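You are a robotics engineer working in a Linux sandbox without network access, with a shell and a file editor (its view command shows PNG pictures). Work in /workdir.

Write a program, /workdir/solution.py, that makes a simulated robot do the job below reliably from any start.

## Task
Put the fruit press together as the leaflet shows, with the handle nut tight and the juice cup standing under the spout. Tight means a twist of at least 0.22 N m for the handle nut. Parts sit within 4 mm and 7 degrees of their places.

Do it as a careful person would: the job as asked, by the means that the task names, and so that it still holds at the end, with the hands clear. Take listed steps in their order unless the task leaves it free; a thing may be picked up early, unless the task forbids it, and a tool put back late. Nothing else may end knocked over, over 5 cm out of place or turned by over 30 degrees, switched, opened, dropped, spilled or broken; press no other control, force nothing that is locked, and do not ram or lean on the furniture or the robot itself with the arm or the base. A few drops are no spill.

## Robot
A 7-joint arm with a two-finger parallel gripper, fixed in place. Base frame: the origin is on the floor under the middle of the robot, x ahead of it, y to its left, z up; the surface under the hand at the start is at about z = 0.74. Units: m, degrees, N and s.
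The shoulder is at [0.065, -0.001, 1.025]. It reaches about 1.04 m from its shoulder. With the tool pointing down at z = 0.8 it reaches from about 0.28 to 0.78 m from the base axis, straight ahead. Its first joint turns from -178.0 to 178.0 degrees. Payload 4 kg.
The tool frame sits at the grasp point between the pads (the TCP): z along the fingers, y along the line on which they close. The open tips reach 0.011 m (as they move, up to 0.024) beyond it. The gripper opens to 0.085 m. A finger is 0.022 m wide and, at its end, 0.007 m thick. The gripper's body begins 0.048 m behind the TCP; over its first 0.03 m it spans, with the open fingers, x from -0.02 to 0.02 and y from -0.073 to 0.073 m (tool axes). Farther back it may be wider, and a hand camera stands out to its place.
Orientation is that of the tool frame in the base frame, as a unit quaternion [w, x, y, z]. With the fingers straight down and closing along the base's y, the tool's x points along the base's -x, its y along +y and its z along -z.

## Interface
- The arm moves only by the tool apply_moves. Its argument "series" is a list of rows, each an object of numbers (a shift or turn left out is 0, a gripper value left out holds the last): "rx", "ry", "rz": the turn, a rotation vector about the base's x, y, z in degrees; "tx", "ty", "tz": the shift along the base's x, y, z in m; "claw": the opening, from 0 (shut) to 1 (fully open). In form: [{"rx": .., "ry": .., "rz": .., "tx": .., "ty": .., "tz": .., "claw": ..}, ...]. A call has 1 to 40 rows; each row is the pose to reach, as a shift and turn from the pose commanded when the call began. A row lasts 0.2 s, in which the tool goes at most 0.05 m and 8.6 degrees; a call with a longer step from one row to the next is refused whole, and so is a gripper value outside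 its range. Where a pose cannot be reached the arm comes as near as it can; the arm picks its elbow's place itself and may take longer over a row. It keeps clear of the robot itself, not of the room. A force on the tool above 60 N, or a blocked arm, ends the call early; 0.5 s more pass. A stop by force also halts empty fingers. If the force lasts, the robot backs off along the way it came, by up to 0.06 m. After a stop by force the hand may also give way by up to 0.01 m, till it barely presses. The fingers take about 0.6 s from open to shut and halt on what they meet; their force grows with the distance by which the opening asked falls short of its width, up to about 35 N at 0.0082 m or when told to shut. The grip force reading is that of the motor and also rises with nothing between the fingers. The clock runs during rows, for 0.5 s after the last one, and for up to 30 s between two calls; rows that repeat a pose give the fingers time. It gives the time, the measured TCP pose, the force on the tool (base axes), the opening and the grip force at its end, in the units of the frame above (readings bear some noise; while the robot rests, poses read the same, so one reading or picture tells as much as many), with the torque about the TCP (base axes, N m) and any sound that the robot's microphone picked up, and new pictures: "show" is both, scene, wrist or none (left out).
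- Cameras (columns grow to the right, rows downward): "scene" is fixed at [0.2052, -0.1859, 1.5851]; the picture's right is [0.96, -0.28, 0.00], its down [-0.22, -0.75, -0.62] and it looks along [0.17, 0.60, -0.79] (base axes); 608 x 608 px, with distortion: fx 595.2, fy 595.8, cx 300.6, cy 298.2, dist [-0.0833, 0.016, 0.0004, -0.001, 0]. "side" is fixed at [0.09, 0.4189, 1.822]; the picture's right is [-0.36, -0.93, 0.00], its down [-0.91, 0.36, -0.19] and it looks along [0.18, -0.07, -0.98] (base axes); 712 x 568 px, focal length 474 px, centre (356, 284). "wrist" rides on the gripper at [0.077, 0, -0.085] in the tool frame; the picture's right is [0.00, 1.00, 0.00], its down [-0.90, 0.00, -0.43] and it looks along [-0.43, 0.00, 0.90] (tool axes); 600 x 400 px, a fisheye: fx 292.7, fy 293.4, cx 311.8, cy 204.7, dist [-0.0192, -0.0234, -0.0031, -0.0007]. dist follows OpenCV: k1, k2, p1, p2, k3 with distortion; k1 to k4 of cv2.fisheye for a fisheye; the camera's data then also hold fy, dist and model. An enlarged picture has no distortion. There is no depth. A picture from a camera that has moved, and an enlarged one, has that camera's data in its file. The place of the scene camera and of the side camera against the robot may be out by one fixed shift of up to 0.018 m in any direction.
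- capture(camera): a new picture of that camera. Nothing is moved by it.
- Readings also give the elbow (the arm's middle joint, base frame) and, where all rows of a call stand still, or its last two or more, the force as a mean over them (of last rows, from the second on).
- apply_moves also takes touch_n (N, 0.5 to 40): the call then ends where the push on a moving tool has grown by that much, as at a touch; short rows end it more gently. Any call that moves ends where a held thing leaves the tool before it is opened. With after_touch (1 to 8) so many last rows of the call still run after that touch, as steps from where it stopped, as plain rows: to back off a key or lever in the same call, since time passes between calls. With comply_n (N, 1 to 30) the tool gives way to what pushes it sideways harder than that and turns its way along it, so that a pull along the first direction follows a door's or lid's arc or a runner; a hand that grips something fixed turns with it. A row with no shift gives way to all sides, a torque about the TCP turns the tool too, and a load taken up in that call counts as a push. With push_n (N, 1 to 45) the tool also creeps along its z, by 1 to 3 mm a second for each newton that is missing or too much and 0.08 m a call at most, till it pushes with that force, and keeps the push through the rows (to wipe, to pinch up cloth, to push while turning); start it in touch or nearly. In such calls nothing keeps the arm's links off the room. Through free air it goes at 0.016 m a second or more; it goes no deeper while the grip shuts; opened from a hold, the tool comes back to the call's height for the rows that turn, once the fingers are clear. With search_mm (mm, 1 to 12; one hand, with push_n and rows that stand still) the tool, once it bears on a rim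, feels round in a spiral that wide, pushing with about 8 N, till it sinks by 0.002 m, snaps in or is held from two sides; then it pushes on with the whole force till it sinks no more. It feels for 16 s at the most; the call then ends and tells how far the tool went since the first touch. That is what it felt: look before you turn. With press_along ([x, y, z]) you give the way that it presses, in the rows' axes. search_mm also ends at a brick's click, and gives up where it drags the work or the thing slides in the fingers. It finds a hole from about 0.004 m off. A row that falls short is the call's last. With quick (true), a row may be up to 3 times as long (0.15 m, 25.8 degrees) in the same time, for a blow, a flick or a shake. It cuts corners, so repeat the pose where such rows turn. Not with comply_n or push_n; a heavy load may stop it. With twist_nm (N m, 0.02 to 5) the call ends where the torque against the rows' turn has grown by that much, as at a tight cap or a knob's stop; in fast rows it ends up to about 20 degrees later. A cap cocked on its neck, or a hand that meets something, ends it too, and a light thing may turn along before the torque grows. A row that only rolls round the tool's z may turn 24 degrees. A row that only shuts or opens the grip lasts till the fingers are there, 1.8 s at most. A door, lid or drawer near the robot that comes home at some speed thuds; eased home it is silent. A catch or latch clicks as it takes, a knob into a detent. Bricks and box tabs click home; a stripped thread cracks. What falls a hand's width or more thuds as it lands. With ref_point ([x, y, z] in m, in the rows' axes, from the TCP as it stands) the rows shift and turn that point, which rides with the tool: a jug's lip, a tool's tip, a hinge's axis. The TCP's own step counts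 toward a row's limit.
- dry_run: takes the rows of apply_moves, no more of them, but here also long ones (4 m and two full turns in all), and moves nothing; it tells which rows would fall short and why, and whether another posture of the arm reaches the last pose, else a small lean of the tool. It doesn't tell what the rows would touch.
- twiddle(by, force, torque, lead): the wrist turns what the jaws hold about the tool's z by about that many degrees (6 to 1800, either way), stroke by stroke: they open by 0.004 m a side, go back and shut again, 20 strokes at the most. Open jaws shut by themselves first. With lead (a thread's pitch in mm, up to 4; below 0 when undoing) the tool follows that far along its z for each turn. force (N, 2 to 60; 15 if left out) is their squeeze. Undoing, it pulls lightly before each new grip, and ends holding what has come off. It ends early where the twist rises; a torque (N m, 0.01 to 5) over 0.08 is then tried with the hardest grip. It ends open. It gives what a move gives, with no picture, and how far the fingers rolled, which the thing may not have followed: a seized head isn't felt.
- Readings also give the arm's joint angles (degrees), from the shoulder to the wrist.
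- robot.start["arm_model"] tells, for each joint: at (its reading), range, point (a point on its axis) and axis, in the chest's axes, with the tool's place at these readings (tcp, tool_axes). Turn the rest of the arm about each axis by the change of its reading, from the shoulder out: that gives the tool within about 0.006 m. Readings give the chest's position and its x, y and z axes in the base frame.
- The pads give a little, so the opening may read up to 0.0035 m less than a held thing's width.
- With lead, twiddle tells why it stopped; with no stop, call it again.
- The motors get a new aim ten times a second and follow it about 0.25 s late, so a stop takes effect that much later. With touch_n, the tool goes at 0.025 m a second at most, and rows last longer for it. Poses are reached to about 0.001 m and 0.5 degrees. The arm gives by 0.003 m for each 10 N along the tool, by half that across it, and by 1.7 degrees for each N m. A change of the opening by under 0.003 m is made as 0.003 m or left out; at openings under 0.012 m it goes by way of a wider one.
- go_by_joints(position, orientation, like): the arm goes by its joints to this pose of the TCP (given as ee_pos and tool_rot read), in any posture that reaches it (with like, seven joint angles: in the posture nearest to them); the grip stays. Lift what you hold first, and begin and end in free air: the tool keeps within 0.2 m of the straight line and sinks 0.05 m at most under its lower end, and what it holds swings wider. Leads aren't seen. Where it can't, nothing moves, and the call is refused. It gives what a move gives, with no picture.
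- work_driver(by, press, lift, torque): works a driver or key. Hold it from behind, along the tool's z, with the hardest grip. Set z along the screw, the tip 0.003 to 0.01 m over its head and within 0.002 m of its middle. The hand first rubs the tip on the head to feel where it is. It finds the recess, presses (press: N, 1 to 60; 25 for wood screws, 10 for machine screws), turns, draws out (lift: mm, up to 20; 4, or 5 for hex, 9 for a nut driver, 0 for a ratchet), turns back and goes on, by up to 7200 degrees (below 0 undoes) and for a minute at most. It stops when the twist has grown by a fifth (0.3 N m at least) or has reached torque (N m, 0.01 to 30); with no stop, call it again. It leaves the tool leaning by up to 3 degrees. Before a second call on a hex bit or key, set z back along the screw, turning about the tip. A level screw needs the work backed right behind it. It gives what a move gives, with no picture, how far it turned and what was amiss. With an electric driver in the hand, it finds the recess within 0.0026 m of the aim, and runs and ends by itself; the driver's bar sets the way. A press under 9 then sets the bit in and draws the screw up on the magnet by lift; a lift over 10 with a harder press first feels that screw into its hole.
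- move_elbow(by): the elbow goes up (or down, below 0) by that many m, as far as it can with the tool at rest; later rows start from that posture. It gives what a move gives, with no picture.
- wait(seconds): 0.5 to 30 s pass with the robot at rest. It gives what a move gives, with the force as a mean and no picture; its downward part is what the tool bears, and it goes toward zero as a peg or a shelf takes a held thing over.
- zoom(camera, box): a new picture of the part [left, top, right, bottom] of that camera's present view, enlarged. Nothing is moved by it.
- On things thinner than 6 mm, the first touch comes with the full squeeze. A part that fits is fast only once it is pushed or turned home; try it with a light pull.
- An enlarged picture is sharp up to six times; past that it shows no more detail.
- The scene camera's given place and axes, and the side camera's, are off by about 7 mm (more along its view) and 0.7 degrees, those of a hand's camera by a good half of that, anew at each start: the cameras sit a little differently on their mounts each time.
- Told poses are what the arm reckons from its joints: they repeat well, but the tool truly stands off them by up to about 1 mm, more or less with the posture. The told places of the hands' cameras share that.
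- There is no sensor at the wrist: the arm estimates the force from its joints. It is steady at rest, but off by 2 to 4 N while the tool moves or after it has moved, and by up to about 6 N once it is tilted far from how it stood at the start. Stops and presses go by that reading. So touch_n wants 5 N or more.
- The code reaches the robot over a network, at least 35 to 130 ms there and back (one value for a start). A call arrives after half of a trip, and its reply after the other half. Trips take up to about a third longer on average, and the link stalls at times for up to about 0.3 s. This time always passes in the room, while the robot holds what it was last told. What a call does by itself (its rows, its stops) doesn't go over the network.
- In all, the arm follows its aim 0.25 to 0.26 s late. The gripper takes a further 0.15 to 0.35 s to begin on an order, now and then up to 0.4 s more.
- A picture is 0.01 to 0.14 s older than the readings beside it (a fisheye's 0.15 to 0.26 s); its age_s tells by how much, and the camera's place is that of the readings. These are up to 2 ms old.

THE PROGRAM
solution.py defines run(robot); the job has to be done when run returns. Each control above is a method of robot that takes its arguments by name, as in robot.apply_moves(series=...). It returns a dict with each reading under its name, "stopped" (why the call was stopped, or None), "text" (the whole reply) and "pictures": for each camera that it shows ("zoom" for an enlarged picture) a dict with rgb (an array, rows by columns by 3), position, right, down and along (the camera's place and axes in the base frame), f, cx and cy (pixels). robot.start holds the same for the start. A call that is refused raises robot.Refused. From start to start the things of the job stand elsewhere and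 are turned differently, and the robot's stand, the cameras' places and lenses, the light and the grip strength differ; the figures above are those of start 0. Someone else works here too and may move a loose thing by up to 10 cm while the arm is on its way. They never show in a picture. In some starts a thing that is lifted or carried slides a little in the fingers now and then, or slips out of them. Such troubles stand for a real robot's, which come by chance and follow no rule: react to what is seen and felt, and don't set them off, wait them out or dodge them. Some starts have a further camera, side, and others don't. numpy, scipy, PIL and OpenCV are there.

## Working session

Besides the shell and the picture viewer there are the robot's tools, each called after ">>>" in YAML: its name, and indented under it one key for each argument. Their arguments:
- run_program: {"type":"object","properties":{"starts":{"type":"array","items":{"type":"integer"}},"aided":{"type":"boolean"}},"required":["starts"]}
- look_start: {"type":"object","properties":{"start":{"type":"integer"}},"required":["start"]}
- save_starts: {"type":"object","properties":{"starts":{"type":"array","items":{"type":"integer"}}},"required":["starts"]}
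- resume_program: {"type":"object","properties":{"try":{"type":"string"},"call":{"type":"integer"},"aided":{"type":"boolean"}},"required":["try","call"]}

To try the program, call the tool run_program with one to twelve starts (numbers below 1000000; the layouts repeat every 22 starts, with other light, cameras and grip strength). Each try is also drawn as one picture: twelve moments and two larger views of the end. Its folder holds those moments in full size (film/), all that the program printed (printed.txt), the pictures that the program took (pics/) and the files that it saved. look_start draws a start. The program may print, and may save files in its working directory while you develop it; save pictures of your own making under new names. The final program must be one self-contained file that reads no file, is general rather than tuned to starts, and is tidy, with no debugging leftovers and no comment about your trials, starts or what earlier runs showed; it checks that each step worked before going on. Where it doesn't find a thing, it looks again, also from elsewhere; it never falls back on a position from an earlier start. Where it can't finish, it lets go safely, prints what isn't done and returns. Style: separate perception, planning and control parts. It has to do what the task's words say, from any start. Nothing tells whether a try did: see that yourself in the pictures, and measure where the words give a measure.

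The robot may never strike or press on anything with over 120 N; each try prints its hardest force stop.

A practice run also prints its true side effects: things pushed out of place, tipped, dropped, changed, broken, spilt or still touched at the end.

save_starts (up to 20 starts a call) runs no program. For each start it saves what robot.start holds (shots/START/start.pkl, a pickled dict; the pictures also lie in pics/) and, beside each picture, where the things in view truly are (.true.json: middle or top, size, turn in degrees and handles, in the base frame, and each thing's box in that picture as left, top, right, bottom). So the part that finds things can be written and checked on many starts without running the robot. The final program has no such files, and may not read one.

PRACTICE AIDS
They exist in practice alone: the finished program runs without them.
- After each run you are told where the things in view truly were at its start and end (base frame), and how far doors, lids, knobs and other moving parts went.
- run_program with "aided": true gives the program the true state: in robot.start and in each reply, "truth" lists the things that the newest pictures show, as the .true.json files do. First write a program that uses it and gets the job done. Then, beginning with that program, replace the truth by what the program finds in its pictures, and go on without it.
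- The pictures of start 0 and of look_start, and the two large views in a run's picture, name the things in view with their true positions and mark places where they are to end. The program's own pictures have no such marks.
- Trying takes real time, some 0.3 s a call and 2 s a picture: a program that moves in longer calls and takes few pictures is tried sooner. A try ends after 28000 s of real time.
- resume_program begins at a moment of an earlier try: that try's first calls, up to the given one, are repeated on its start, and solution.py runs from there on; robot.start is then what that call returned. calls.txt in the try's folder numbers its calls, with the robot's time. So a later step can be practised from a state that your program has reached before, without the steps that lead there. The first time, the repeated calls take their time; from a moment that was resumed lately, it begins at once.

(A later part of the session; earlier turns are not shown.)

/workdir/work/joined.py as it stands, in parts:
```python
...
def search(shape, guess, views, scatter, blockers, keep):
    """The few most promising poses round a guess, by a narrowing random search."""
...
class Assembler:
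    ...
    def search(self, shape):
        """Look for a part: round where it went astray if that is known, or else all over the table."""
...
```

```bash
cd /workdir; cat > work/seg.py <<'EOF'
import sys,re
run,k=sys.argv[1],int(sys.argv[2]); n=int(sys.argv[3]) if len(sys.argv)>3 else 40
segs=[[]]
for l in open(f'/workdir/runs/{run}/log.txt'):
    segs[-1].append(l)
    if 'RESULT' in l: segs.append([])
L=[l for l in segs[k] if re.search(r'DROP| X |confirm |fallen #|plan |lowered|RESULT|> |gripped|inspect|worked',l)]
out=[];skip=0
for l in L:
    if re.search(r'fallen #.*\[\]$',l.strip()): skip+=1; continue
    out.append((f'(+{skip} empty) ' if skip else '')+re.sub(r' y-?\d+\.\d','',re.sub(r'\.\d(?=[ \]])','',l.strip()))[:190]); skip=0
print('\n'.join(out[:n]))
EOF
python3 work/seg.py 027_start76 5 45; echo ....; python3 work/seg.py 027_start76 6 14
```

```text
[646|c250]   plan L52- w24 dep9 d0 c6 PARK tw 0 q [30, 70, -58, 89, 15, 50, 94]
[652|c252]   gripped gap 24 force 22 F[2.3, -1.4, 8]
[652|c252]   > set_aside
[655|c256] DROP stave at [0.122, 0.549, 1.012] gap 0.0
[661|c256]   X move the stave slipped out of the hand
[661|c256]   > search
[663|c258]   v074 <genexpr> stave [118 500 762] y-176 t85 s0.84/0.84 n178 d[-0.3, 0.1, -0] r[-1.7, 7.1, 0]
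[663|c258]   v074 <genexpr> stave [279 580 775] y-43 t86 s0.23/0.23 n156 d[3.5, 3.6, 1] r[7.7, -4.9, 5]
[663|c258]   v074 <genexpr> stave [334 573 788] y64 t107 s0.25/0.25 n137 d[2.4, -1.3, -0] r[-3.5, 7.5, 9]
[663|c258]   v074 <genexpr> stave [297 612 747] y-110 t23 s0.33/0.33 n104 d[2.6, 2.6, 1] r[-6.0, -8.2, -2]
[663|c258]   v074 fallen #16 x1 stave 11s ['[118 500 762] y-176 t85 q0.95', '[297 612 747] y-110 t23 q0.45']
[670|c260]   v075 <genexpr> stave [118 500 754] y-176 t89 s0.90/0.90 n146 d[-0.1, 0.0, 0] r[-1.3, -0.5, -0]
[670|c260]   v075 <genexpr> stave [67 417 753] y-130 t91 s0.62/0.62 n27 d[-0.7, -2.8, -2] r[4.3, 4.0, -1]
[670|c260]   v075 <genexpr> stave [38 445 746] y150 t50 s0.17/0.17 n39 d[-3.5, -1.0, -1] r[1.9, 1.6, 0]
[670|c260]   v075 <genexpr> stave [187 512 752] y47 t6 s0.28/0.28 n90 d[1.6, -0.5, -5] r[-0.2, -0.5, 0]
[670|c260]   v075 <genexpr> stave [69 424 766] y176 t69 s0.17/0.17 n29 d[3.1, 0.4, 0] r[2.3, 5.8, -3]
[670|c260]   v075 <genexpr> stave [171 524 753] y36 t18 s0.28/0.28 n107 d[-1.0, -2.4, -4] r[2.9, -1.0, -1]
[670|c260]   v075 fallen #17 x2 stave 15s ['[118 500 754] y-176 t89 q1.04']
[670|c260]   confirm True [118 500 762] y-176 t85 -> [118 500 754] y-176 t89 q1.04
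[685|c264]   plan L90- w24 dep9 d0 c2 PARK tw 0 q [72, 49, -23, 85, 24, 55, -10]
[690|c266]   gripped gap 24 force 22 F[-0.3, -0.8, 6]
[690|c266]   > set_aside
[719|c277]   plan L90- w24 dep9 d0 c2 PARK tw 0 q [20, 42, -8, 96, 5, 47, -3]
[724|c279]   gripped gap 24 force 22 F[-0.5, 0.4, 6]
[724|c279]   > set_aside
[752|c290]   plan L90- w24 dep9 d0 c2 PARK tw 0 q [73, 44, -24, 98, 21, 43, -16]
[758|c292]   gripped gap 24 force 22 F[1.2, -0.7, 4]
[758|c292]   > set_aside
[782|c303]   plan L90- w24 dep9 d0 c2 PARK tw 0 q [66, 40, -21, 105, 18, 38, -16]
[787|c305]   gripped gap 24 force 22 F[0.7, -2.3, 7]
[787|c305]   > set_aside
[814|c316]   plan L0- w10 dep7 d0 c1 tw 0 q [22, 26, 10, 112, -7, 42, -53]
[818|c318]   gripped gap 10 force 22 F[-0.3, 0.6, 1]
[834|c326]   lowered True h 0 F[1.5, -1.1, 6]
[839|c330]   v094 inspect stave [389 387 817] y-104 t0 s0.92/0.92 n81 d[0.5, -0.0, 1] r[0.2, -0.1, -0]
[839|c330] RESULT stave OK picks 6 time 207
....
[848|c334]   plan L90- w24 dep9 d0 c2 PARK tw 0 q [82, 44, -18, 94, 21, 45, -18]
[853|c336]   gripped gap 24 force 22 F[0.4, -0.7, 5]
[853|c336]   > set_aside
[856|c340] DROP stave at [0.106, 0.407, 0.993] gap 0.0
[860|c340]   X move the stave slipped out of the hand
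[860|c340]   > search
[862|c342]   v097 <genexpr> stave [107 390 767] y177 t93 s0.84/0.84 n177 d[0.7, -0.2, 0] r[-0.9, -6.3, -0]
[862|c342]   v097 <genexpr> stave [280 585 758] y-26 t31 s0.30/0.30 n77 d[-2.1, 1.2, -0] r[4.2, 2.4, 1]
[862|c342]   v097 <genexpr> stave [282 586 750] y-36 t74 s0.26/0.26 n61 d[-0.1, 0.1, -0] r[1.2, -0.0, -4]
[862|c342]   v097 <genexpr> stave [305 584 756] y-165 t89 s0.31/0.31 n76 d[-1.4, 4.8, 0] r[0.2, -4.5, 12]
[862|c342]   v097 <genexpr> stave [269 646 777] y5 t109 s0.39/0.39 n74 d[-7.8, -1.7, -2] r[3.5, 6.7, 7]
[862|c342]   v097 <genexpr> stave [265 598 773] y58 t87 s0.25/0.25 n153 d[-2.2, -4.4, -0] r[6.5, 1.4, 4]
[862|c342]   v097 <genexpr> stave [299 627 740] y11 t74 s0.24/0.24 n128 d[-2.3, 2.2, 0] r[-6.6, -0.6, -10]
[862|c342]   v097 fallen #18 x1 stave 4s ['[107 390 767] y177 t93 q0.94', '[269 646 777] y5 t109 q0.48']
```

```bash
cd /workdir; python3 work/seg.py 027_start69 19 22; echo ....; python3 work/seg.py 027_start73 19 30; echo ....;  python3 work/seg.py 027_start80 18 14
```

```text
[6161|c2066]   plan L20+ w52 dep23 d0 c0 tw 0 q [16, 61, -7, 51, 3, 49, 9]
[6167|c2068]   gripped gap 51 force 30 F[1.7, -3.1, -2]
[6171|c2072] DROP juice cup at [0.598, 0.339, 1.011] gap 0.0
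[6177|c2072]   X move the juice cup slipped out of the hand
[6177|c2072]   > search
[6179|c2074]   v818 <genexpr> cup [618 260 767] y-106 t71 s0.23/0.23 n173 d[0.1, -4.8, -0] r[-2.4, 4.9, -5]
[6179|c2074]   v818 <genexpr> cup [634 246 796] y38 t102 s0.35/0.35 n163 d[0.7, -2.0, 0] r[1.1, 1.9, 4]
[6179|c2074]   v818 <genexpr> cup [613 281 778] y-144 t64 s0.08/0.08 n202 d[0.3, -0.3, 0] r[-9.6, -6.5, -3]
[6179|c2074]   v818 <genexpr> cup [614 301 752] y-176 t35 s0.18/0.18 n221 d[-2.7, 6.1, -2] r[2.4, 1.3, 0]
[6179|c2074]   v818 <genexpr> cup [441 455 834] y11 t29 s0.42/0.42 n92 d[-4.4, -2.3, 2] r[3.1, -0.8, -1]
[6179|c2074]   v818 <genexpr> cup [716 522 765] y-137 t86 s0.77/0.77 n167 d[0.6, 0.8, -0] r[-0.7, -0.8, -0]
[6179|c2074]   v818 <genexpr> cup [682 548 764] y42 t93 s0.44/0.44 n131 d[-0.1, 0.3, -2] r[-0.7, -0.9, -1]
[6179|c2074]   v818 <genexpr> cup [612 276 759] y138 t61 s0.19/0.19 n182 d[-0.5, 1.4, -1] r[-2.9, -2.3, 6]
[6179|c2074]   v818 <genexpr> cup [459 439 781] y-46 t72 s0.12/0.12 n10 d[-1.0, -1.3, -0] r[2.6, -2.1, -1]
[6179|c2074]   v818 <genexpr> cup [489 466 794] y129 t102 s0.09/0.09 n8 d[-4.0, -0.3, 0] r[-0.6, 2.5, -5]
[6179|c2074]   v818 fallen #352 x1 juice cup 6s ['[716 522 765] y-137 t86 q0.46']
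[6188|c2076]   v819 <genexpr> cup [730 589 771] y-33 t80 s0.57/0.57 n179 d[1.3, 0.8, 0] r[-0.5, 0.0, 1]
[6188|c2076]   v819 <genexpr> cup [748 550 775] y146 t99 s0.31/0.31 n152 d[-3.8, -2.9, -2] r[-0.6, -0.0, 1]
[6188|c2076]   v819 <genexpr> cup [695 619 771] y-67 t39 s0.34/0.34 n186 d[0.3, -2.1, 2] r[-3.7, -3.3, -2]
[6188|c2076]   v819 <genexpr> cup [738 617 768] y-20 t22 s0.32/0.32 n83 d[5.2, -1.6, 3] r[-5.3, -2.2, -2]
[6188|c2076]   v819 <genexpr> cup [673 569 797] y74 t70 s0.42/0.42 n196 d[-2.7, -4.2, -1] r[-5.7, 9.1, -0]
[6188|c2076]   v819 <genexpr> cup [714 522 770] y60 t86 s0.25/0.25 n205 d[-1.0, 1.9, -4] r[-0.1, -0.2, -0]
....
[6793|c1863]   X approach the juice cup isn't where it was seen
[6793|c1863]   > search
[6795|c1865]   v749 <genexpr> cup [519 392 777] y164 t87 s0.00/0.00 n0 d[0.0, 0.0, 0] r[0.0, 0.0, 0]
[6795|c1865]   v749 <genexpr> cup [522 435 779] y-15 t92 s0.00/0.00 n0 d[0.0, 0.0, 0] r[0.0, 0.0, 0]
[6795|c1865]   v749 <genexpr> cup [892 328 758] y96 t48 s0.55/0.55 n209 d[1.9, -0.8, -2] r[-0.5, -15.7, 3]
[6795|c1865]   v749 <genexpr> cup [522 434 790] y174 t93 s0.00/0.00 n0 d[0.0, 0.0, 0] r[0.0, 0.0, 0]
[6795|c1865]   v749 <genexpr> cup [521 391 788] y-5 t86 s0.00/0.00 n0 d[0.0, 0.0, 0] r[0.0, 0.0, 0]
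[6795|c1865]   v749 <genexpr> cup [525 434 803] y172 t93 s0.00/0.00 n0 d[0.0, 0.0, 0] r[0.0, 0.0, 0]
[6795|c1865]   v749 <genexpr> cup [521 391 800] y-8 t86 s0.00/0.00 n0 d[0.0, 0.0, 0] r[0.0, 0.0, 0]
[6795|c1865]   v749 <genexpr> cup [533 432 829] y177 t92 s0.00/0.00 n0 d[0.0, 0.0, 0] r[0.0, 0.0, 0]
[6795|c1865]   v749 <genexpr> cup [530 389 827] y-2 t87 s0.00/0.00 n0 d[0.0, 0.0, 0] r[0.0, 0.0, 0]
[6795|c1865]   v749 <genexpr> cup [715 106 772] y41 t26 s0.00/0.00 n0 d[0.0, 0.0, 0] r[0.0, 0.0, 0]
[6795|c1865]   v749 <genexpr> cup [691 93 765] y54 t48 s0.00/0.00 n0 d[0.0, 0.0, 0] r[0.0, 0.0, 0]
[6795|c1865]   v749 <genexpr> cup [685 112 786] y33 t43 s0.00/0.00 n0 d[0.0, 0.0, 0] r[0.0, 0.0, 0]
[6795|c1865]   v749 <genexpr> cup [708 92 760] y10 t30 s0.00/0.00 n0 d[0.0, 0.0, 0] r[0.0, 0.0, 0]
[6795|c1865]   v749 fallen #481 x1 juice cup 5s ['[892 328 758] y96 t48 q0.55']
[6802|c1867]   v750 <genexpr> cup [866 334 740] y13 t0 s0.90/0.90 n185 d[0.2, 0.1, -0] r[-0.6, 0.9, -0]
[6802|c1867]   v750 <genexpr> cup [751 327 779] y-24 t84 s0.80/0.80 n95 d[1.0, -0.4, -2] r[0.1, 0.0, -0]
[6802|c1867]   v750 <genexpr> cup [782 357 782] y156 t95 s0.69/0.69 n41 d[0.7, 0.1, -2] r[0.1, -0.0, -0]
[6802|c1867]   v750 <genexpr> cup [755 324 766] y-26 t84 s0.79/0.79 n117 d[-0.1, 0.1, -0] r[-0.2, 0.2, 0]
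[6802|c1867]   v750 <genexpr> cup [785 355 768] y153 t95 s0.68/0.68 n50 d[-0.4, 0.7, -1] r[-0.2, 0.2, 0]
[6802|c1867]   v750 <genexpr> cup [746 354 789] y-76 t69 s0.20/0.20 n52 d[2.9, 2.9, -1] r[0.3, -0.0, -0]
[6802|c1867]   v750 <genexpr> cup [750 353 777] y-34 t69 s0.25/0.25 n72 d[-0.5, 3.2, 2] r[-1.0, -0.2, 1]
[6802|c1867]   v750 <genexpr> cup [780 324 790] y146 t109 s0.46/0.46 n39 d[-0.6, 0.9, 1] r[0.1, 0.6, 1]
[6802|c1867]   v750 fallen #482 x2 juice cup 7s ['[866 334 740] y13 t0 q0.94']
[6802|c1867]   confirm True [892 328 758] y96 t48 -> [866 334 740] y13 t0 q0.94
[6814|c1871]   plan L35+ w52 dep23 d0 c2 tw 0 q [31, 66, 17, 49, -12, 32, -8]
[6820|c1873]   gripped gap 51 force 35 F[-1.1, 1.3, -3]
[6823|c1877] DROP juice cup at [0.683, 0.433, 1.012] gap 0.0
[6828|c1877]   X move the juice cup slipped out of the hand
....
[5153|c1718]   plan L27+ w30 dep21 d0 c1 tw 80 q [22, 68, -25, 47, 16, 43, 19]
[5159|c1720]   gripped gap 30 force 27 F[-1.1, -0.1, 3]
[5162|c1724] DROP handle nut at [0.504, 0.516, 1.014] gap 0.0
[5167|c1724]   X move the handle nut slipped out of the hand
[5167|c1724]   > search
[5169|c1726]   v669 <genexpr> nut [562 485 746] y173 t11 s0.50/0.50 n155 d[-0.4, 1.4, 1] r[-8.1, -0.1, -1]
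[5169|c1726]   v669 <genexpr> nut [633 564 804] y3 t79 s0.52/0.52 n91 d[0.3, 0.3, -0] r[-1.5, -1.4, -0]
[5169|c1726]   v669 <genexpr> nut [648 574 817] y25 t88 s0.48/0.48 n73 d[-1.5, 0.9, 1] r[1.8, 2.2, 2]
[5169|c1726]   v669 <genexpr> nut [329 479 870] y10 t21 s0.46/0.46 n80 d[1.0, -0.6, 1] r[1.8, 0.3, 0]
[5169|c1726]   v669 <genexpr> nut [324 478 862] y8 t23 s0.43/0.43 n77 d[-0.8, 0.5, 1] r[5.3, -4.1, -4]
[5169|c1726]   v669 <genexpr> nut [310 477 830] y1 t30 s0.41/0.41 n71 d[0.9, 0.7, 0] r[-3.7, 2.9, -5]
[5169|c1726]   v669 <genexpr> nut [660 575 792] y-64 t78 s0.40/0.40 n120 d[-0.0, 0.2, 0] r[-1.2, -0.2, -2]
[5169|c1726]   v669 fallen #212 x1 handle nut 12s ['[562 485 746] y173 t11 q0.53']
[5178|c1728]   v670 <genexpr> nut [561 486 750] y-6 t9 s0.51/0.51 n155 d[0.2, -0.1, 0] r[0.3, 0.0, -0]
```

```bash
cd /workdir; ls; wc -l src/*.py; cat build.sh; ./build.sh final; wc -l solution.py
```

```text
__pycache__
build.sh
exp.sh
pics
runs
shots
solution.py
src
src_bak1
src_bak2
src_bak3
src_bak4
src_bak5
start0
work
   272 src/a_geometry.py
   169 src/b_models.py
   303 src/c_vision.py
   269 src/d_find.py
   178 src/d_g_fallen.py
    84 src/e_reach.py
   320 src/f_plan.py
   108 src/g_arm.py
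   525 src/h_task.py
   133 src/z_debug.py
  2361 total
#!/bin/bash
# build.sh [final | resume-state-file]
cd /workdir
if [ "$1" = final ]; then cat src/[a-y]_*.py > solution.py
else cat src/[a-z]_*.py > solution.py
  [ -n "$1" ] && sed -i "s#^RESUME = None#RESUME = '$1'#" solution.py
fi
python3 -m py_compile solution.py && wc -l solution.py
2228 solution.py
2228 solution.py
```

```bash
cd /workdir; cat src/h_task.py
```

```text
# ======================================================================================
# Control: the job
# ======================================================================================

class Setback(Exception):
    """This attempt at a step has failed; another may work."""


class Unfinished(Exception):
    """The job can't be finished."""


# Places to look at, as (metres farther out, degrees to the left) from the press, seen from the robot.
TILES = [(-0.05, -24), (-0.19, -33), (-0.03, -46), (0.18, -30), (0.22, -3), (0.22, 20), (0.15, 38), (-0.02, 27)]

TOUCH, PUSH = 8.0, 16.0     # N
TIGHTENING = 0.8            # N m; the 0.22 asked for, and a margin for the noise of the arm's reading
HOVER = 9 * MM              # so far above its guide a part waits for the last look
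ATTEMPTS, STROKES = 20, 60


class Assembler:
    def __init__(self, robot):
        self.arm = Arm(robot)
        self.reach = self.arm.reach
        self.world = self.planner = None
        self.held = None        # the plan for the part in the hand
        self.taken_from = None  # how that part lay before
        self.astray = None      # where a part was last known to be, if it has gone missing
        self.to_do = leaflet_steps()

    # ---- moving

    def move(self, poses, gap=None, rest=False):
        """Go through free air."""
        stopped = self.arm.follow(poses + poses[-1:] * 3 * rest, gap)
        self.check_grip()
        if stopped:
            raise Setback(f"the arm {stopped}")

    def check_grip(self):
        if self.held and self.arm.gap < self.held.hold.width - 6 * MM:
            name, self.astray, self.held = self.held.step.shape.name, self.held_item.centre, None
            raise Setback(f"the {name} slipped out of the hand")

    @property
    def held_item(self):
        return Item(self.held.step.shape, self.arm.tool @ inverse(self.held.hold.pose))

    @property
    def load(self):
        return [moved(inverse(self.held.hold.pose), self.held.step.shape.hull)] if self.held else []

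    def rise(self):
        """Go straight up, gently at first, till the hand and its load pass over everything."""
        top = self.planner.aloft(self.arm.tool, self.load)
        if top[2, 3] > self.arm.tool[2, 3] + 3 * MM:
            clear = raised(self.arm.tool, min(top[2, 3] - self.arm.tool[2, 3], 28 * MM))
            self.move(straight(self.arm.tool, clear, 6 * MM) + straight(clear, top, 30 * MM))

    def travel(self, goal, gap=None):
        """Go over everything to a pose that is high enough itself, and come to rest there."""
        self.rise()
        if not self.held and (abs(self.arm.joints[2]) > 45.0 or abs(self.arm.joints[4]) > 120.0):
            self.unfold()
        self.move(self.planner.route(self.arm.tool, goal), gap, rest=True)
        if not self.arm.near(self.planner.fenced(goal)):
            self.unfold()
            self.move(self.planner.route(self.arm.tool, goal), gap, rest=True)

    def unfold(self):
        """Bring the arm back to its working posture, high enough for the tool to swing on the way."""
        high = self.reach.within(raised(self.arm.tool, 45 * MM))
        self.move(straight(self.arm.tool, high))
        azimuth = self.reach.azimuth(high[:3, 3])
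        self.arm.unfold(self.reach.within(shift(*high[:3, 3]) @ pointing_down(azimuth, SIGHT_LEAN)))
        self.check_grip()
        self.rise()

    def feel(self, *legs, force=TOUCH):
        """Go along (pose, stride) legs, ending at the first touch. Returns whether there was one."""
        poses = [self.arm.tool]
        for goal, stride in legs:
            poses += straight(poses[-1], goal, stride)
        touched = self.arm.follow(poses[1:], touch_n=force)
        self.check_grip()
        return bool(touched)

    # ---- finding the press

    def view_from(self, eye, point, yaw=0.0):
        return self.reach.viewpoint(eye, point, self.arm.seat, yaw)

    def go_to_view(self, goal):
        """Change between view poses before anything is known about the table."""
        if abs(self.arm.joints[2]) < 30.0 and abs(self.arm.joints[6]) < 140.0 or not self.arm.unfold(goal):
            self.move(self.reach.arc(self.arm.tool, goal), OPEN_GAP, rest=True)

    def pan_guesses(self):
        """Places where the press may stand: from the room's cameras, then from a sweep with the hand's."""
        yield from (red_pan(view, TABLE_GUESS) for view in self.arm.fixed_views())
        ahead = self.reach.azimuth(self.arm.tool[:3, 3])
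        for aside in (0.0, 35.0, 70.0, -35.0):
            point = self.reach.point(ahead + aside, 0.55, TABLE_GUESS)
            self.go_to_view(self.view_from(self.reach.point(ahead + aside, 0.45, TABLE_GUESS + 0.48), point))
            yield red_pan(self.arm.look(point, 0.25), TABLE_GUESS)

    def calibrate_at(self, pan):
        """View the press from four sides. That gives both its pose and the wrist camera's true seat."""
        views, fits = [], []
        for yaw, side, slant in ((0, 180, 15), (100, -90, 20), (0, 0, 10), (-100, 90, 20)):
            way = np.cos(np.radians(slant)) * UP + np.sin(np.radians(slant)) * compass(self.reach.azimuth(pan) + side)
            goal = self.view_from(pan + 0.36 * way, pan, yaw)
            if views:
                self.move(self.reach.arc(self.arm.tool, goal), rest=True)
            else:
                self.go_to_view(goal)
            views.append(self.arm.look(pan, 0.15 if fits else 0.18))
            fits.append(spot_base(views[-1], TABLE_GUESS))
            if fits[-1].support < CONVINCING:
                return None, fits[-1]
            pan = fits[-1].pose[:3, 3] + PAN_FLOOR * UP
        return calibrate(views, [fit.pose for fit in fits])

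    def find_press(self):
        for pan in self.pan_guesses():
            for _ in range(2 if pan is not None else 0):
                mount, fit = self.calibrate_at(pan)
                if mount is None:
                    break
                if fit.support > CONVINCING:
                    self.arm.mount, self.world = mount, World(fit.pose)
                    self.planner = Planner(self.world, self.reach)
                    return
        raise Unfinished("the press base wasn't found")

    def find_moved_press(self):
        """Look for the press round where it stood. Returns the view that shows it."""
        world = self.world
        for tile in ((0.0, 0.0), (0.05, 15.0), (0.05, -15.0)):
            view = self.look_over(self.tile(*tile))
            mounted = [solid.at(inverse(world.base.pose)) for item in world.mounted for solid in item.solids]
            fit = spot_base(view, world.table, mounted)
            if fit.support > CONVINCING:
                world.move_press(world.base, levelled(fit.pose, world.table))
                return view
        raise Unfinished("the press is lost from sight")

    # ---- finding the parts

    def tile(self, outward, leftward):
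        centre, reach = self.world.base.centre, self.reach
        return reach.point(reach.azimuth(centre) + leftward, reach.radius(centre) + outward, self.world.table)

    def look_over(self, point):
        """A wide view of the table round the point."""
        point = np.r_[point[:2], self.world.table]
        toward_middle = self.tile(-0.08, 0.0) - point
        share = max(0.15, 1 - 0.3 / max(np.linalg.norm(toward_middle), MM))
        eye = point + share * toward_middle + 0.46 * UP
        self.travel(self.view_from(eye, point), None if self.held else OPEN_GAP)
        return self.arm.look(point, 0.19)

    def survey(self):
        """Look over the table for the parts, the rack and the leaflet."""
        world, views = self.world, []
        for tile in TILES:
            views.append(self.look_over(self.tile(*tile)))
            found = detect(views[-1], KIT, world.table + 0.75 * MAT_THICKNESS, world.base.solids)
            world.merge([item for item in found if self.planner.at_hand(item)])
        guess = shift(*self.tile(0.2, 0.0)) @ turn("z", self.reach.azimuth(world.base.centre))
        world.leaflet, world.mats = find_leaflet(views, guess), find_mats(views, world)
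        world.rack = [RACK.at(item.pose) for item in world.loose_parts(STAVE)]
        self.planner.mark_area()

    def confirm(self, sighting, view):
        """Look at a sighting from nearer and from another side. Returns the part if both views bear it out."""
        self.travel(self.planner.vantage(sighting, view.eye, self.arm.seat))
        found = detect_fallen([view, self.arm.look(sighting.hull, 50 * MM)], sighting.shape, self.world)
        return next((item for item in found if item.quality > 0.55 and self.planner.at_hand(item)), None)

    def search_points(self):
        """Places to look at that cover all sides of the press, the mats and the table round them."""
        points = [self.world.base.centre + 0.12 * compass(side) for side in range(0, 360, 90)]
        for point in chain((self.tile(*tile) for tile in TILES), *(mat.corners for mat in self.world.mats)):
            if min(np.linalg.norm((point - other)[:2]) for other in points) > 0.09:
                points.append(point)
        return sorted(points, key=self.reach.azimuth)

    def search(self, shape):
        """Look for a part: round where it went astray if that is known, or else all over the table."""
        points = self.search_points()
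        if self.astray is not None:
            points = [self.astray] + sorted(points, key=lambda point: np.linalg.norm((point - self.astray)[:2]))[:5]
        self.astray = None
        for point in points:
            view = self.look_over(point)
            for sighting in apart_in(view, filter(self.planner.at_hand, detect_fallen([view], shape, self.world)))[:3]:
                item = self.confirm(sighting, view)
                if item:
                    self.world.loose.append(item)
                    return

    # ---- measuring

    def refit(self, item, views, slack):
        """Bring a part's pose up to date. False if the last view doesn't show it there."""
        fit = relocate(item, views, self.world.blockers(item.centre, without=item), slack)
        if fit.support < CONVINCING:
            return False
        item.pose = fit.pose
        if item in self.world.mounted:
            item.pose = swung(item.pose, item.pose[:3, 2], UP, item.centre)
        return True

    def refit_held(self, margin=-1.0):
        """Measure how the part sits in the fingers. False unless that beats its known pose by the margin."""
        view = self.arm.look(self.held_item.hull, 6 * MM)
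        item, blockers = self.held_item, self.world.blockers(self.held_item.centre)
        to_beat = max(CONVINCING, assess(item.shape, item.pose, [view], blockers).support + margin)
        fit = locate_held(item.shape, self.held.hold.pose, view, blockers)
        if fit.support > to_beat:
            self.held.hold = replace(self.held.hold, pose=rigid(inverse(fit.pose) @ view.tool))
        return fit.support > to_beat

    def refit_press(self, shape, views):
        """Bring the press's pose up to date by one of its parts. False if that isn't where it was."""
        self.world.level_press()
        anchor = self.world.anchor(shape)
        blockers = self.world.blockers(anchor.centre, without=anchor) + self.held_item.solids
        fit = locate(shape, anchor.pose, views, spread(1.5, 0.5, 0.1, 0.7), blockers, tries=2)
        if fit.seen < 40:       # the hand and its load hide it, so the last look still stands
            return len(views) > 1
        if fit.support > 0.8 * CONVINCING:
            self.world.move_press(anchor, fit.pose)
        return fit.support > 0.8 * CONVINCING

    def inspect(self, item, from_aside=False):
        """Draw the hand back and measure a part that it has let go of."""
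        if from_aside:
            self.travel(self.planner.vantage(item, self.arm.eye, self.arm.seat))
        else:
            self.travel(self.planner.standoff(self.arm.tool))
        view = self.arm.look(item.hull, 25 * MM)
        if item.shape is NUT:
            item.pose = best_yaw(NUT, item.pose, view)[0]
        return locate(item.shape, item.pose, [view], spread(1, 1, 1.5, 1.5), self.world.blockers(item.centre, item))

    # ---- picking up

    def choose(self, step):
        """A loose part for the step or else one that is in its way, with a plan for it."""
        world = self.world
        for _ in range(4):
            if self.astray is not None or not world.loose_parts(step.shape):
                self.search(step.shape)
            items = sorted(world.loose_parts(step.shape), key=self.planner.lateness)
            for item in chain(items, *map(world.neighbours, items)):
                plan = self.planner.fetching(item, step, self.arm.tool)
                if plan:
                    return item, plan
            if items:
                self.lose(items[0])
        raise Unfinished(f"there is no {step.shape.name} that the hand can get at")

    def lose(self, item):
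        self.world.loose.remove(item)
        self.astray = item.centre

    def approach(self, item, plan, replan):
        """Bring the open hand to just above a part, looking at it twice on the way. Returns the final plan."""
        arm, planner, name = self.arm, self.planner, item.shape.name
        self.travel(planner.standoff(item.pose @ plan.hold.pose), plan.hold.opening)
        views = [arm.look(item.hull, 20 * MM)]
        if not self.refit(item, views, 3.0):
            raise Setback(f"the {name} isn't where it was seen")
        plan = replan()
        if plan is None:
            raise Setback(f"the {name} can't be taken as planned")
        grip = item.pose @ plan.hold.pose
        if turn_between(arm.tool, grip) > 10.0 or abs(arm.gap - plan.hold.opening) > 5 * MM:
            self.travel(planner.standoff(grip), plan.hold.opening)
        self.move(straight(arm.tool, backed_off(grip, plan.hold.depth + 12 * MM), 25 * MM), rest=True)
        views.append(arm.look(item.hull))
        if not self.refit(item, views, 1.5):
            self.move(straight(arm.tool, planner.standoff(grip)))
            raise Setback(f"the {name} isn't where it was seen")
        return plan

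    def grip(self, item, hold):
        """Go down over the part and close on it. Returns the hold as it has turned out."""
        arm, grip = self.arm, item.pose @ hold.pose
        advance = (tip_reach(hold.width) - tip_reach(arm.gap)) * -grip[2, 2]     # of the tips as they close
        legs = [(backed_off(grip, hold.depth + 4 * MM), 5 * MM), (backed_off(grip, 4 * MM), 4 * MM), (grip, 2 * MM)]
        if self.feel(*legs, *[(raised(grip, -advance - 4 * MM), 1.5 * MM)] * hold.grounded):
            if arm.tool[2, 3] + advance - grip[2, 3] > 0.45 * hold.depth:
                self.move(straight(arm.tool, backed_off(grip, hold.depth + 12 * MM), 6 * MM))
                raise Setback(f"the fingers met something on the way down to the {item.shape.name}")
            self.move([raised(arm.tool, advance + 0.5 * MM)])
        arm.set_gap(0.0)
        if not -5 * MM < arm.gap - hold.width < 3 * MM:
            arm.set_gap(hold.opening)
            raise Setback(f"the fingers didn't close on the {item.shape.name}")
        pose = inverse(item.pose) @ arm.tool
        return replace(hold, pose=pose @ shift(y=(inverse(pose) @ hold.pose)[1, 3]))    # the jaws centre the part

    def pick(self, step):
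        item, plan = self.choose(step)
        try:
            plan = self.approach(item, plan, lambda: self.planner.transfer(item, plan.step, self.arm.tool))
            self.held = replace(plan, hold=self.grip(item, plan.hold))
        except Setback:
            self.world.misses.append(item.pose @ plan.hold.pose)
            self.lose(item)
            raise
        self.world.loose.remove(item)
        self.taken_from = item.pose
        way_out = self.planner.way_from_under_pan(item)
        if way_out.any():
            lifted = raised(self.arm.tool, 3 * MM)
            self.feel((lifted, 2 * MM), (shift(*way_out) @ lifted, 4 * MM))

    # ---- putting down

    def seat_pose(self):
        return self.planner.anchor_pose(self.held.step) @ self.held.seat

    def tool_over_seat(self, height=0.0):
        """The tool pose that has the held part this high above its seat."""
        return raised(self.seat_pose(), height) @ self.held.hold.pose

    def height_over_seat(self):
        return self.arm.tool[2, 3] - self.tool_over_seat()[2, 3]

    def outside(self, tool):
        """The pose moved out in front of the press by as much as the step's part slides in."""
        return shift(*(-self.held.step.slide * self.planner.anchor_pose(self.held.step)[:3, 1])) @ tool

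    def look_at_seat(self, earlier=()):
        """Measure the held part, then the press. Returns the view of that, or None if it isn't where it was."""
        step = self.held.step
        if earlier:     # down at the press the part is in shadow, so only a clear slide counts
            self.refit_held(margin=0.2)
        elif not self.refit_held():
            raise Setback(f"it isn't clear how the {step.shape.name} sits in the hand")
        view = self.arm.look(moved(self.world.anchor(step.anchor).pose, step.anchor.edges[0][::5, :3]), 4 * MM)
        return view if self.refit_press(step.anchor, [*earlier, view]) else None

    def line_up(self):
        """Bring the held part to just above where it goes in."""
        step = self.held.step
        for _ in range(4):
            self.travel(self.planner.standoff(self.tool_over_seat(), self.load))
            planned = self.tool_over_seat()
            view = self.look_at_seat()
            if view is None:
                self.find_moved_press()
            now = self.tool_over_seat()
            if distance(planned, now) > 3 * MM or turn_between(planned, now) > 3.0:
                self.held = self.planner.placing(step, self.held.hold) or self.held
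            if view is None or turn_between(self.arm.tool, self.tool_over_seat()) > 20.0:
                continue
            hover = self.outside(self.tool_over_seat(step.entry + HOVER))
            above = self.reach.within(raised(hover, max(self.arm.tool[2, 3] - hover[2, 3] - 15 * MM, 0.0)))
            self.move(straight(self.arm.tool, above, 20 * MM) + straight(above, hover, 20 * MM), rest=True)
            if self.look_at_seat([view]):
                return
        raise Setback(f"the {step.shape.name} couldn't be lined up")

    def lower(self):
        """Take the part down into its seat. False if it is held up on the way."""
        step, drop = self.held.step, self.held.drop
        end = drop if drop else -2 * MM
        legs = [(step.entry + HOVER, MM), (step.entry + 4 * MM, 3 * MM), (step.entry - 5 * MM, 1.5 * MM),
                (end + 5 * MM, 5 * MM)]
        legs = [leg for leg in legs if leg[0] > end + 4 * MM] + [(end, 1.5 * MM)]
        self.feel(*((self.tool_over_seat(height), stride) for height, stride in legs), force=PUSH)
        return self.height_over_seat() < drop + 3.5 * MM

    def work_in(self):
        """Feel for the hole with a part that is held up at its rim. False if it still doesn't go home."""
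        if self.held.step.drop or self.height_over_seat() > self.held.step.entry + 3 * MM:
            return False
        self.arm.feel_for_hole(10.0, 3 * MM)
        self.check_grip()
        return self.height_over_seat() < 3.5 * MM

    def slide_in(self):
        """Touch down in front of the seat and skim sideways into it. False if something is in the way."""
        self.feel((self.outside(self.tool_over_seat(4 * MM)), 3 * MM),
                  (self.outside(self.tool_over_seat(-3 * MM)), 1.5 * MM))
        skim = self.height_over_seat() + 1.5 * MM
        if skim > 5 * MM or self.feel((self.outside(self.tool_over_seat(skim)), 2 * MM),
                                      (self.tool_over_seat(skim), 3 * MM)):
            return False
        self.feel((self.tool_over_seat(skim - 2.5 * MM), 1.5 * MM))
        return True

    def let_go(self):
        plan, self.held = self.held, None
        self.arm.set_gap(plan.hold.width + RELEASE_ROOM)

    def set_aside(self):
        """Put the held part down on a free spot of the table, or else back where it was taken from."""
        if self.held.step.anchor:
            shape, hold = self.held.step.shape, self.held.hold
            plans = filter(None, (self.planner.placing(parking, hold) for parking in self.planner.parkings(shape)))
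            self.held = next(plans, replace(self.held, step=Step(shape, [], 0.0, anchor=None), seat=self.taken_from))
        self.travel(self.planner.standoff(self.tool_over_seat(), self.load))
        self.refit_held()
        self.move(straight(self.arm.tool, self.reach.within(self.tool_over_seat(0.08)), 20 * MM))
        self.feel((self.tool_over_seat(10 * MM), 5 * MM), (self.tool_over_seat(-8 * MM), 1.5 * MM))
        self.world.loose.append(self.held_item)
        self.let_go()

    def place(self):
        """Put the held part in its seat, and see that it sits there."""
        step = self.held.step
        for again in range(3):
            self.line_up()
            if self.slide_in() if step.slide else self.lower() or again and self.work_in():
                break
            print(f"The {step.shape.name} was held up {self.height_over_seat() / MM:.0f} mm above its seat.")
        else:
            raise Setback(f"the {step.shape.name} doesn't go in")
        item = Item(step.shape, self.seat_pose())
        if step.twist:
            self.wind(item, step.twist)
        self.let_go()
        if not any(sits_as(item, self.inspect(item, from_aside)) for from_aside in (False, True, True)):
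            self.astray = item.centre
            raise Setback(f"the {item.shape.name} doesn't sit in its place")
        self.world.mounted.append(item)

    # ---- screwing the nut down

    def travel_left(self, nut):
        return nut.pose[2, 3] - self.world.table - STACK[-1]

    def wind(self, nut, angle):
        """Turn the gripped nut clockwise, leaning on it lightly. Returns whether the twist stopped it."""
        start, hold = nut.pose, inverse(nut.pose) @ self.arm.tool
        turns = steps(0.0, angle, 8.0 if self.travel_left(nut) > 3 * MM else 2.5)[1:]
        poses = [raised(start @ turn("z", -by), -THREAD_PITCH * by / 360) for by in turns]
        stopped = self.arm.follow([raised(pose, -1.2 * MM) @ hold for pose in poses], twist_nm=TIGHTENING)
        nut.pose = min(poses, key=lambda pose: turn_between(pose @ hold, self.arm.tool))
        return bool(stopped)

    def stroke(self, nut):
        """Turn the nut on by one grip. Returns whether it stood still against the full twist."""
        plan = self.planner.stroke(nut)
        if plan is None:
            raise Unfinished("the hand can't get at the handle nut")
        plan = self.approach(nut, plan, lambda: self.planner.stroke(nut))
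        self.grip(nut, plan.hold)
        before = nut.pose
        resisted = self.wind(nut, plan.step.twist)
        self.arm.set_gap(plan.hold.opening)
        if resisted or self.travel_left(nut) < 1.5 * MM:
            self.inspect(nut)
        return resisted and abs(wrapped(bearing(nut.pose[:3, 0]) - bearing(before[:3, 0]), NUT.period)) < 10.0

    def tighten(self):
        nut = self.world.anchor(NUT)
        for _ in range(STROKES):
            try:
                if self.stroke(nut):
                    if self.travel_left(nut) > 3 * MM:
                        raise Unfinished("the handle nut jams before it is down")
                    return
            except Setback as setback:
                print(f"Trying again: {setback}.")
                nut.pose = best_yaw(NUT, nut.pose, self.find_moved_press())[0]
        raise Unfinished("the handle nut doesn't get tight")

    # ---- the job

    def carry_out(self, step):
        for _ in range(ATTEMPTS):
            try:
                if self.held:
                    self.set_aside()
                self.pick(step)
                if self.held.step is step:
                    return self.place()
            except Setback as setback:
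                print(f"Trying again: {setback}.")
        raise Unfinished(f"the {step.shape.name} couldn't be put in its place")

    def assemble(self):
        self.find_press()
        self.survey()
        while self.to_do:
            step = self.planner.next_step(self.to_do)
            self.carry_out(step)
            if step.shape is NUT:
                self.tighten()
            self.to_do.remove(step)

    def withdraw(self):
        """Put down whatever is in the hand, and take the hand clear."""
        with suppress(Setback, self.arm.robot.Refused):
            if self.held:
                self.set_aside()
        with suppress(Setback, self.arm.robot.Refused):
            if self.held:
                fall = self.planner.lowest(self.arm.tool, self.load) - self.world.table
                self.feel((raised(self.arm.tool, -fall), 4 * MM))
                self.let_go()
            if self.planner:
                self.move(straight(self.arm.tool, self.planner.standoff(self.arm.tool), 10 * MM))
                self.rise()


def run(robot):
    assembler = Assembler(robot)
    try:
        assembler.assemble()
        print("The press is assembled, the handle nut is tight and the cup stands under the spout.")
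    except (Unfinished, Setback, robot.Refused) as reason:
        print(f"Stopped: {reason}.")
        print("Not done:", ", ".join(step.shape.name for step in assembler.to_do))
    assembler.withdraw()
```

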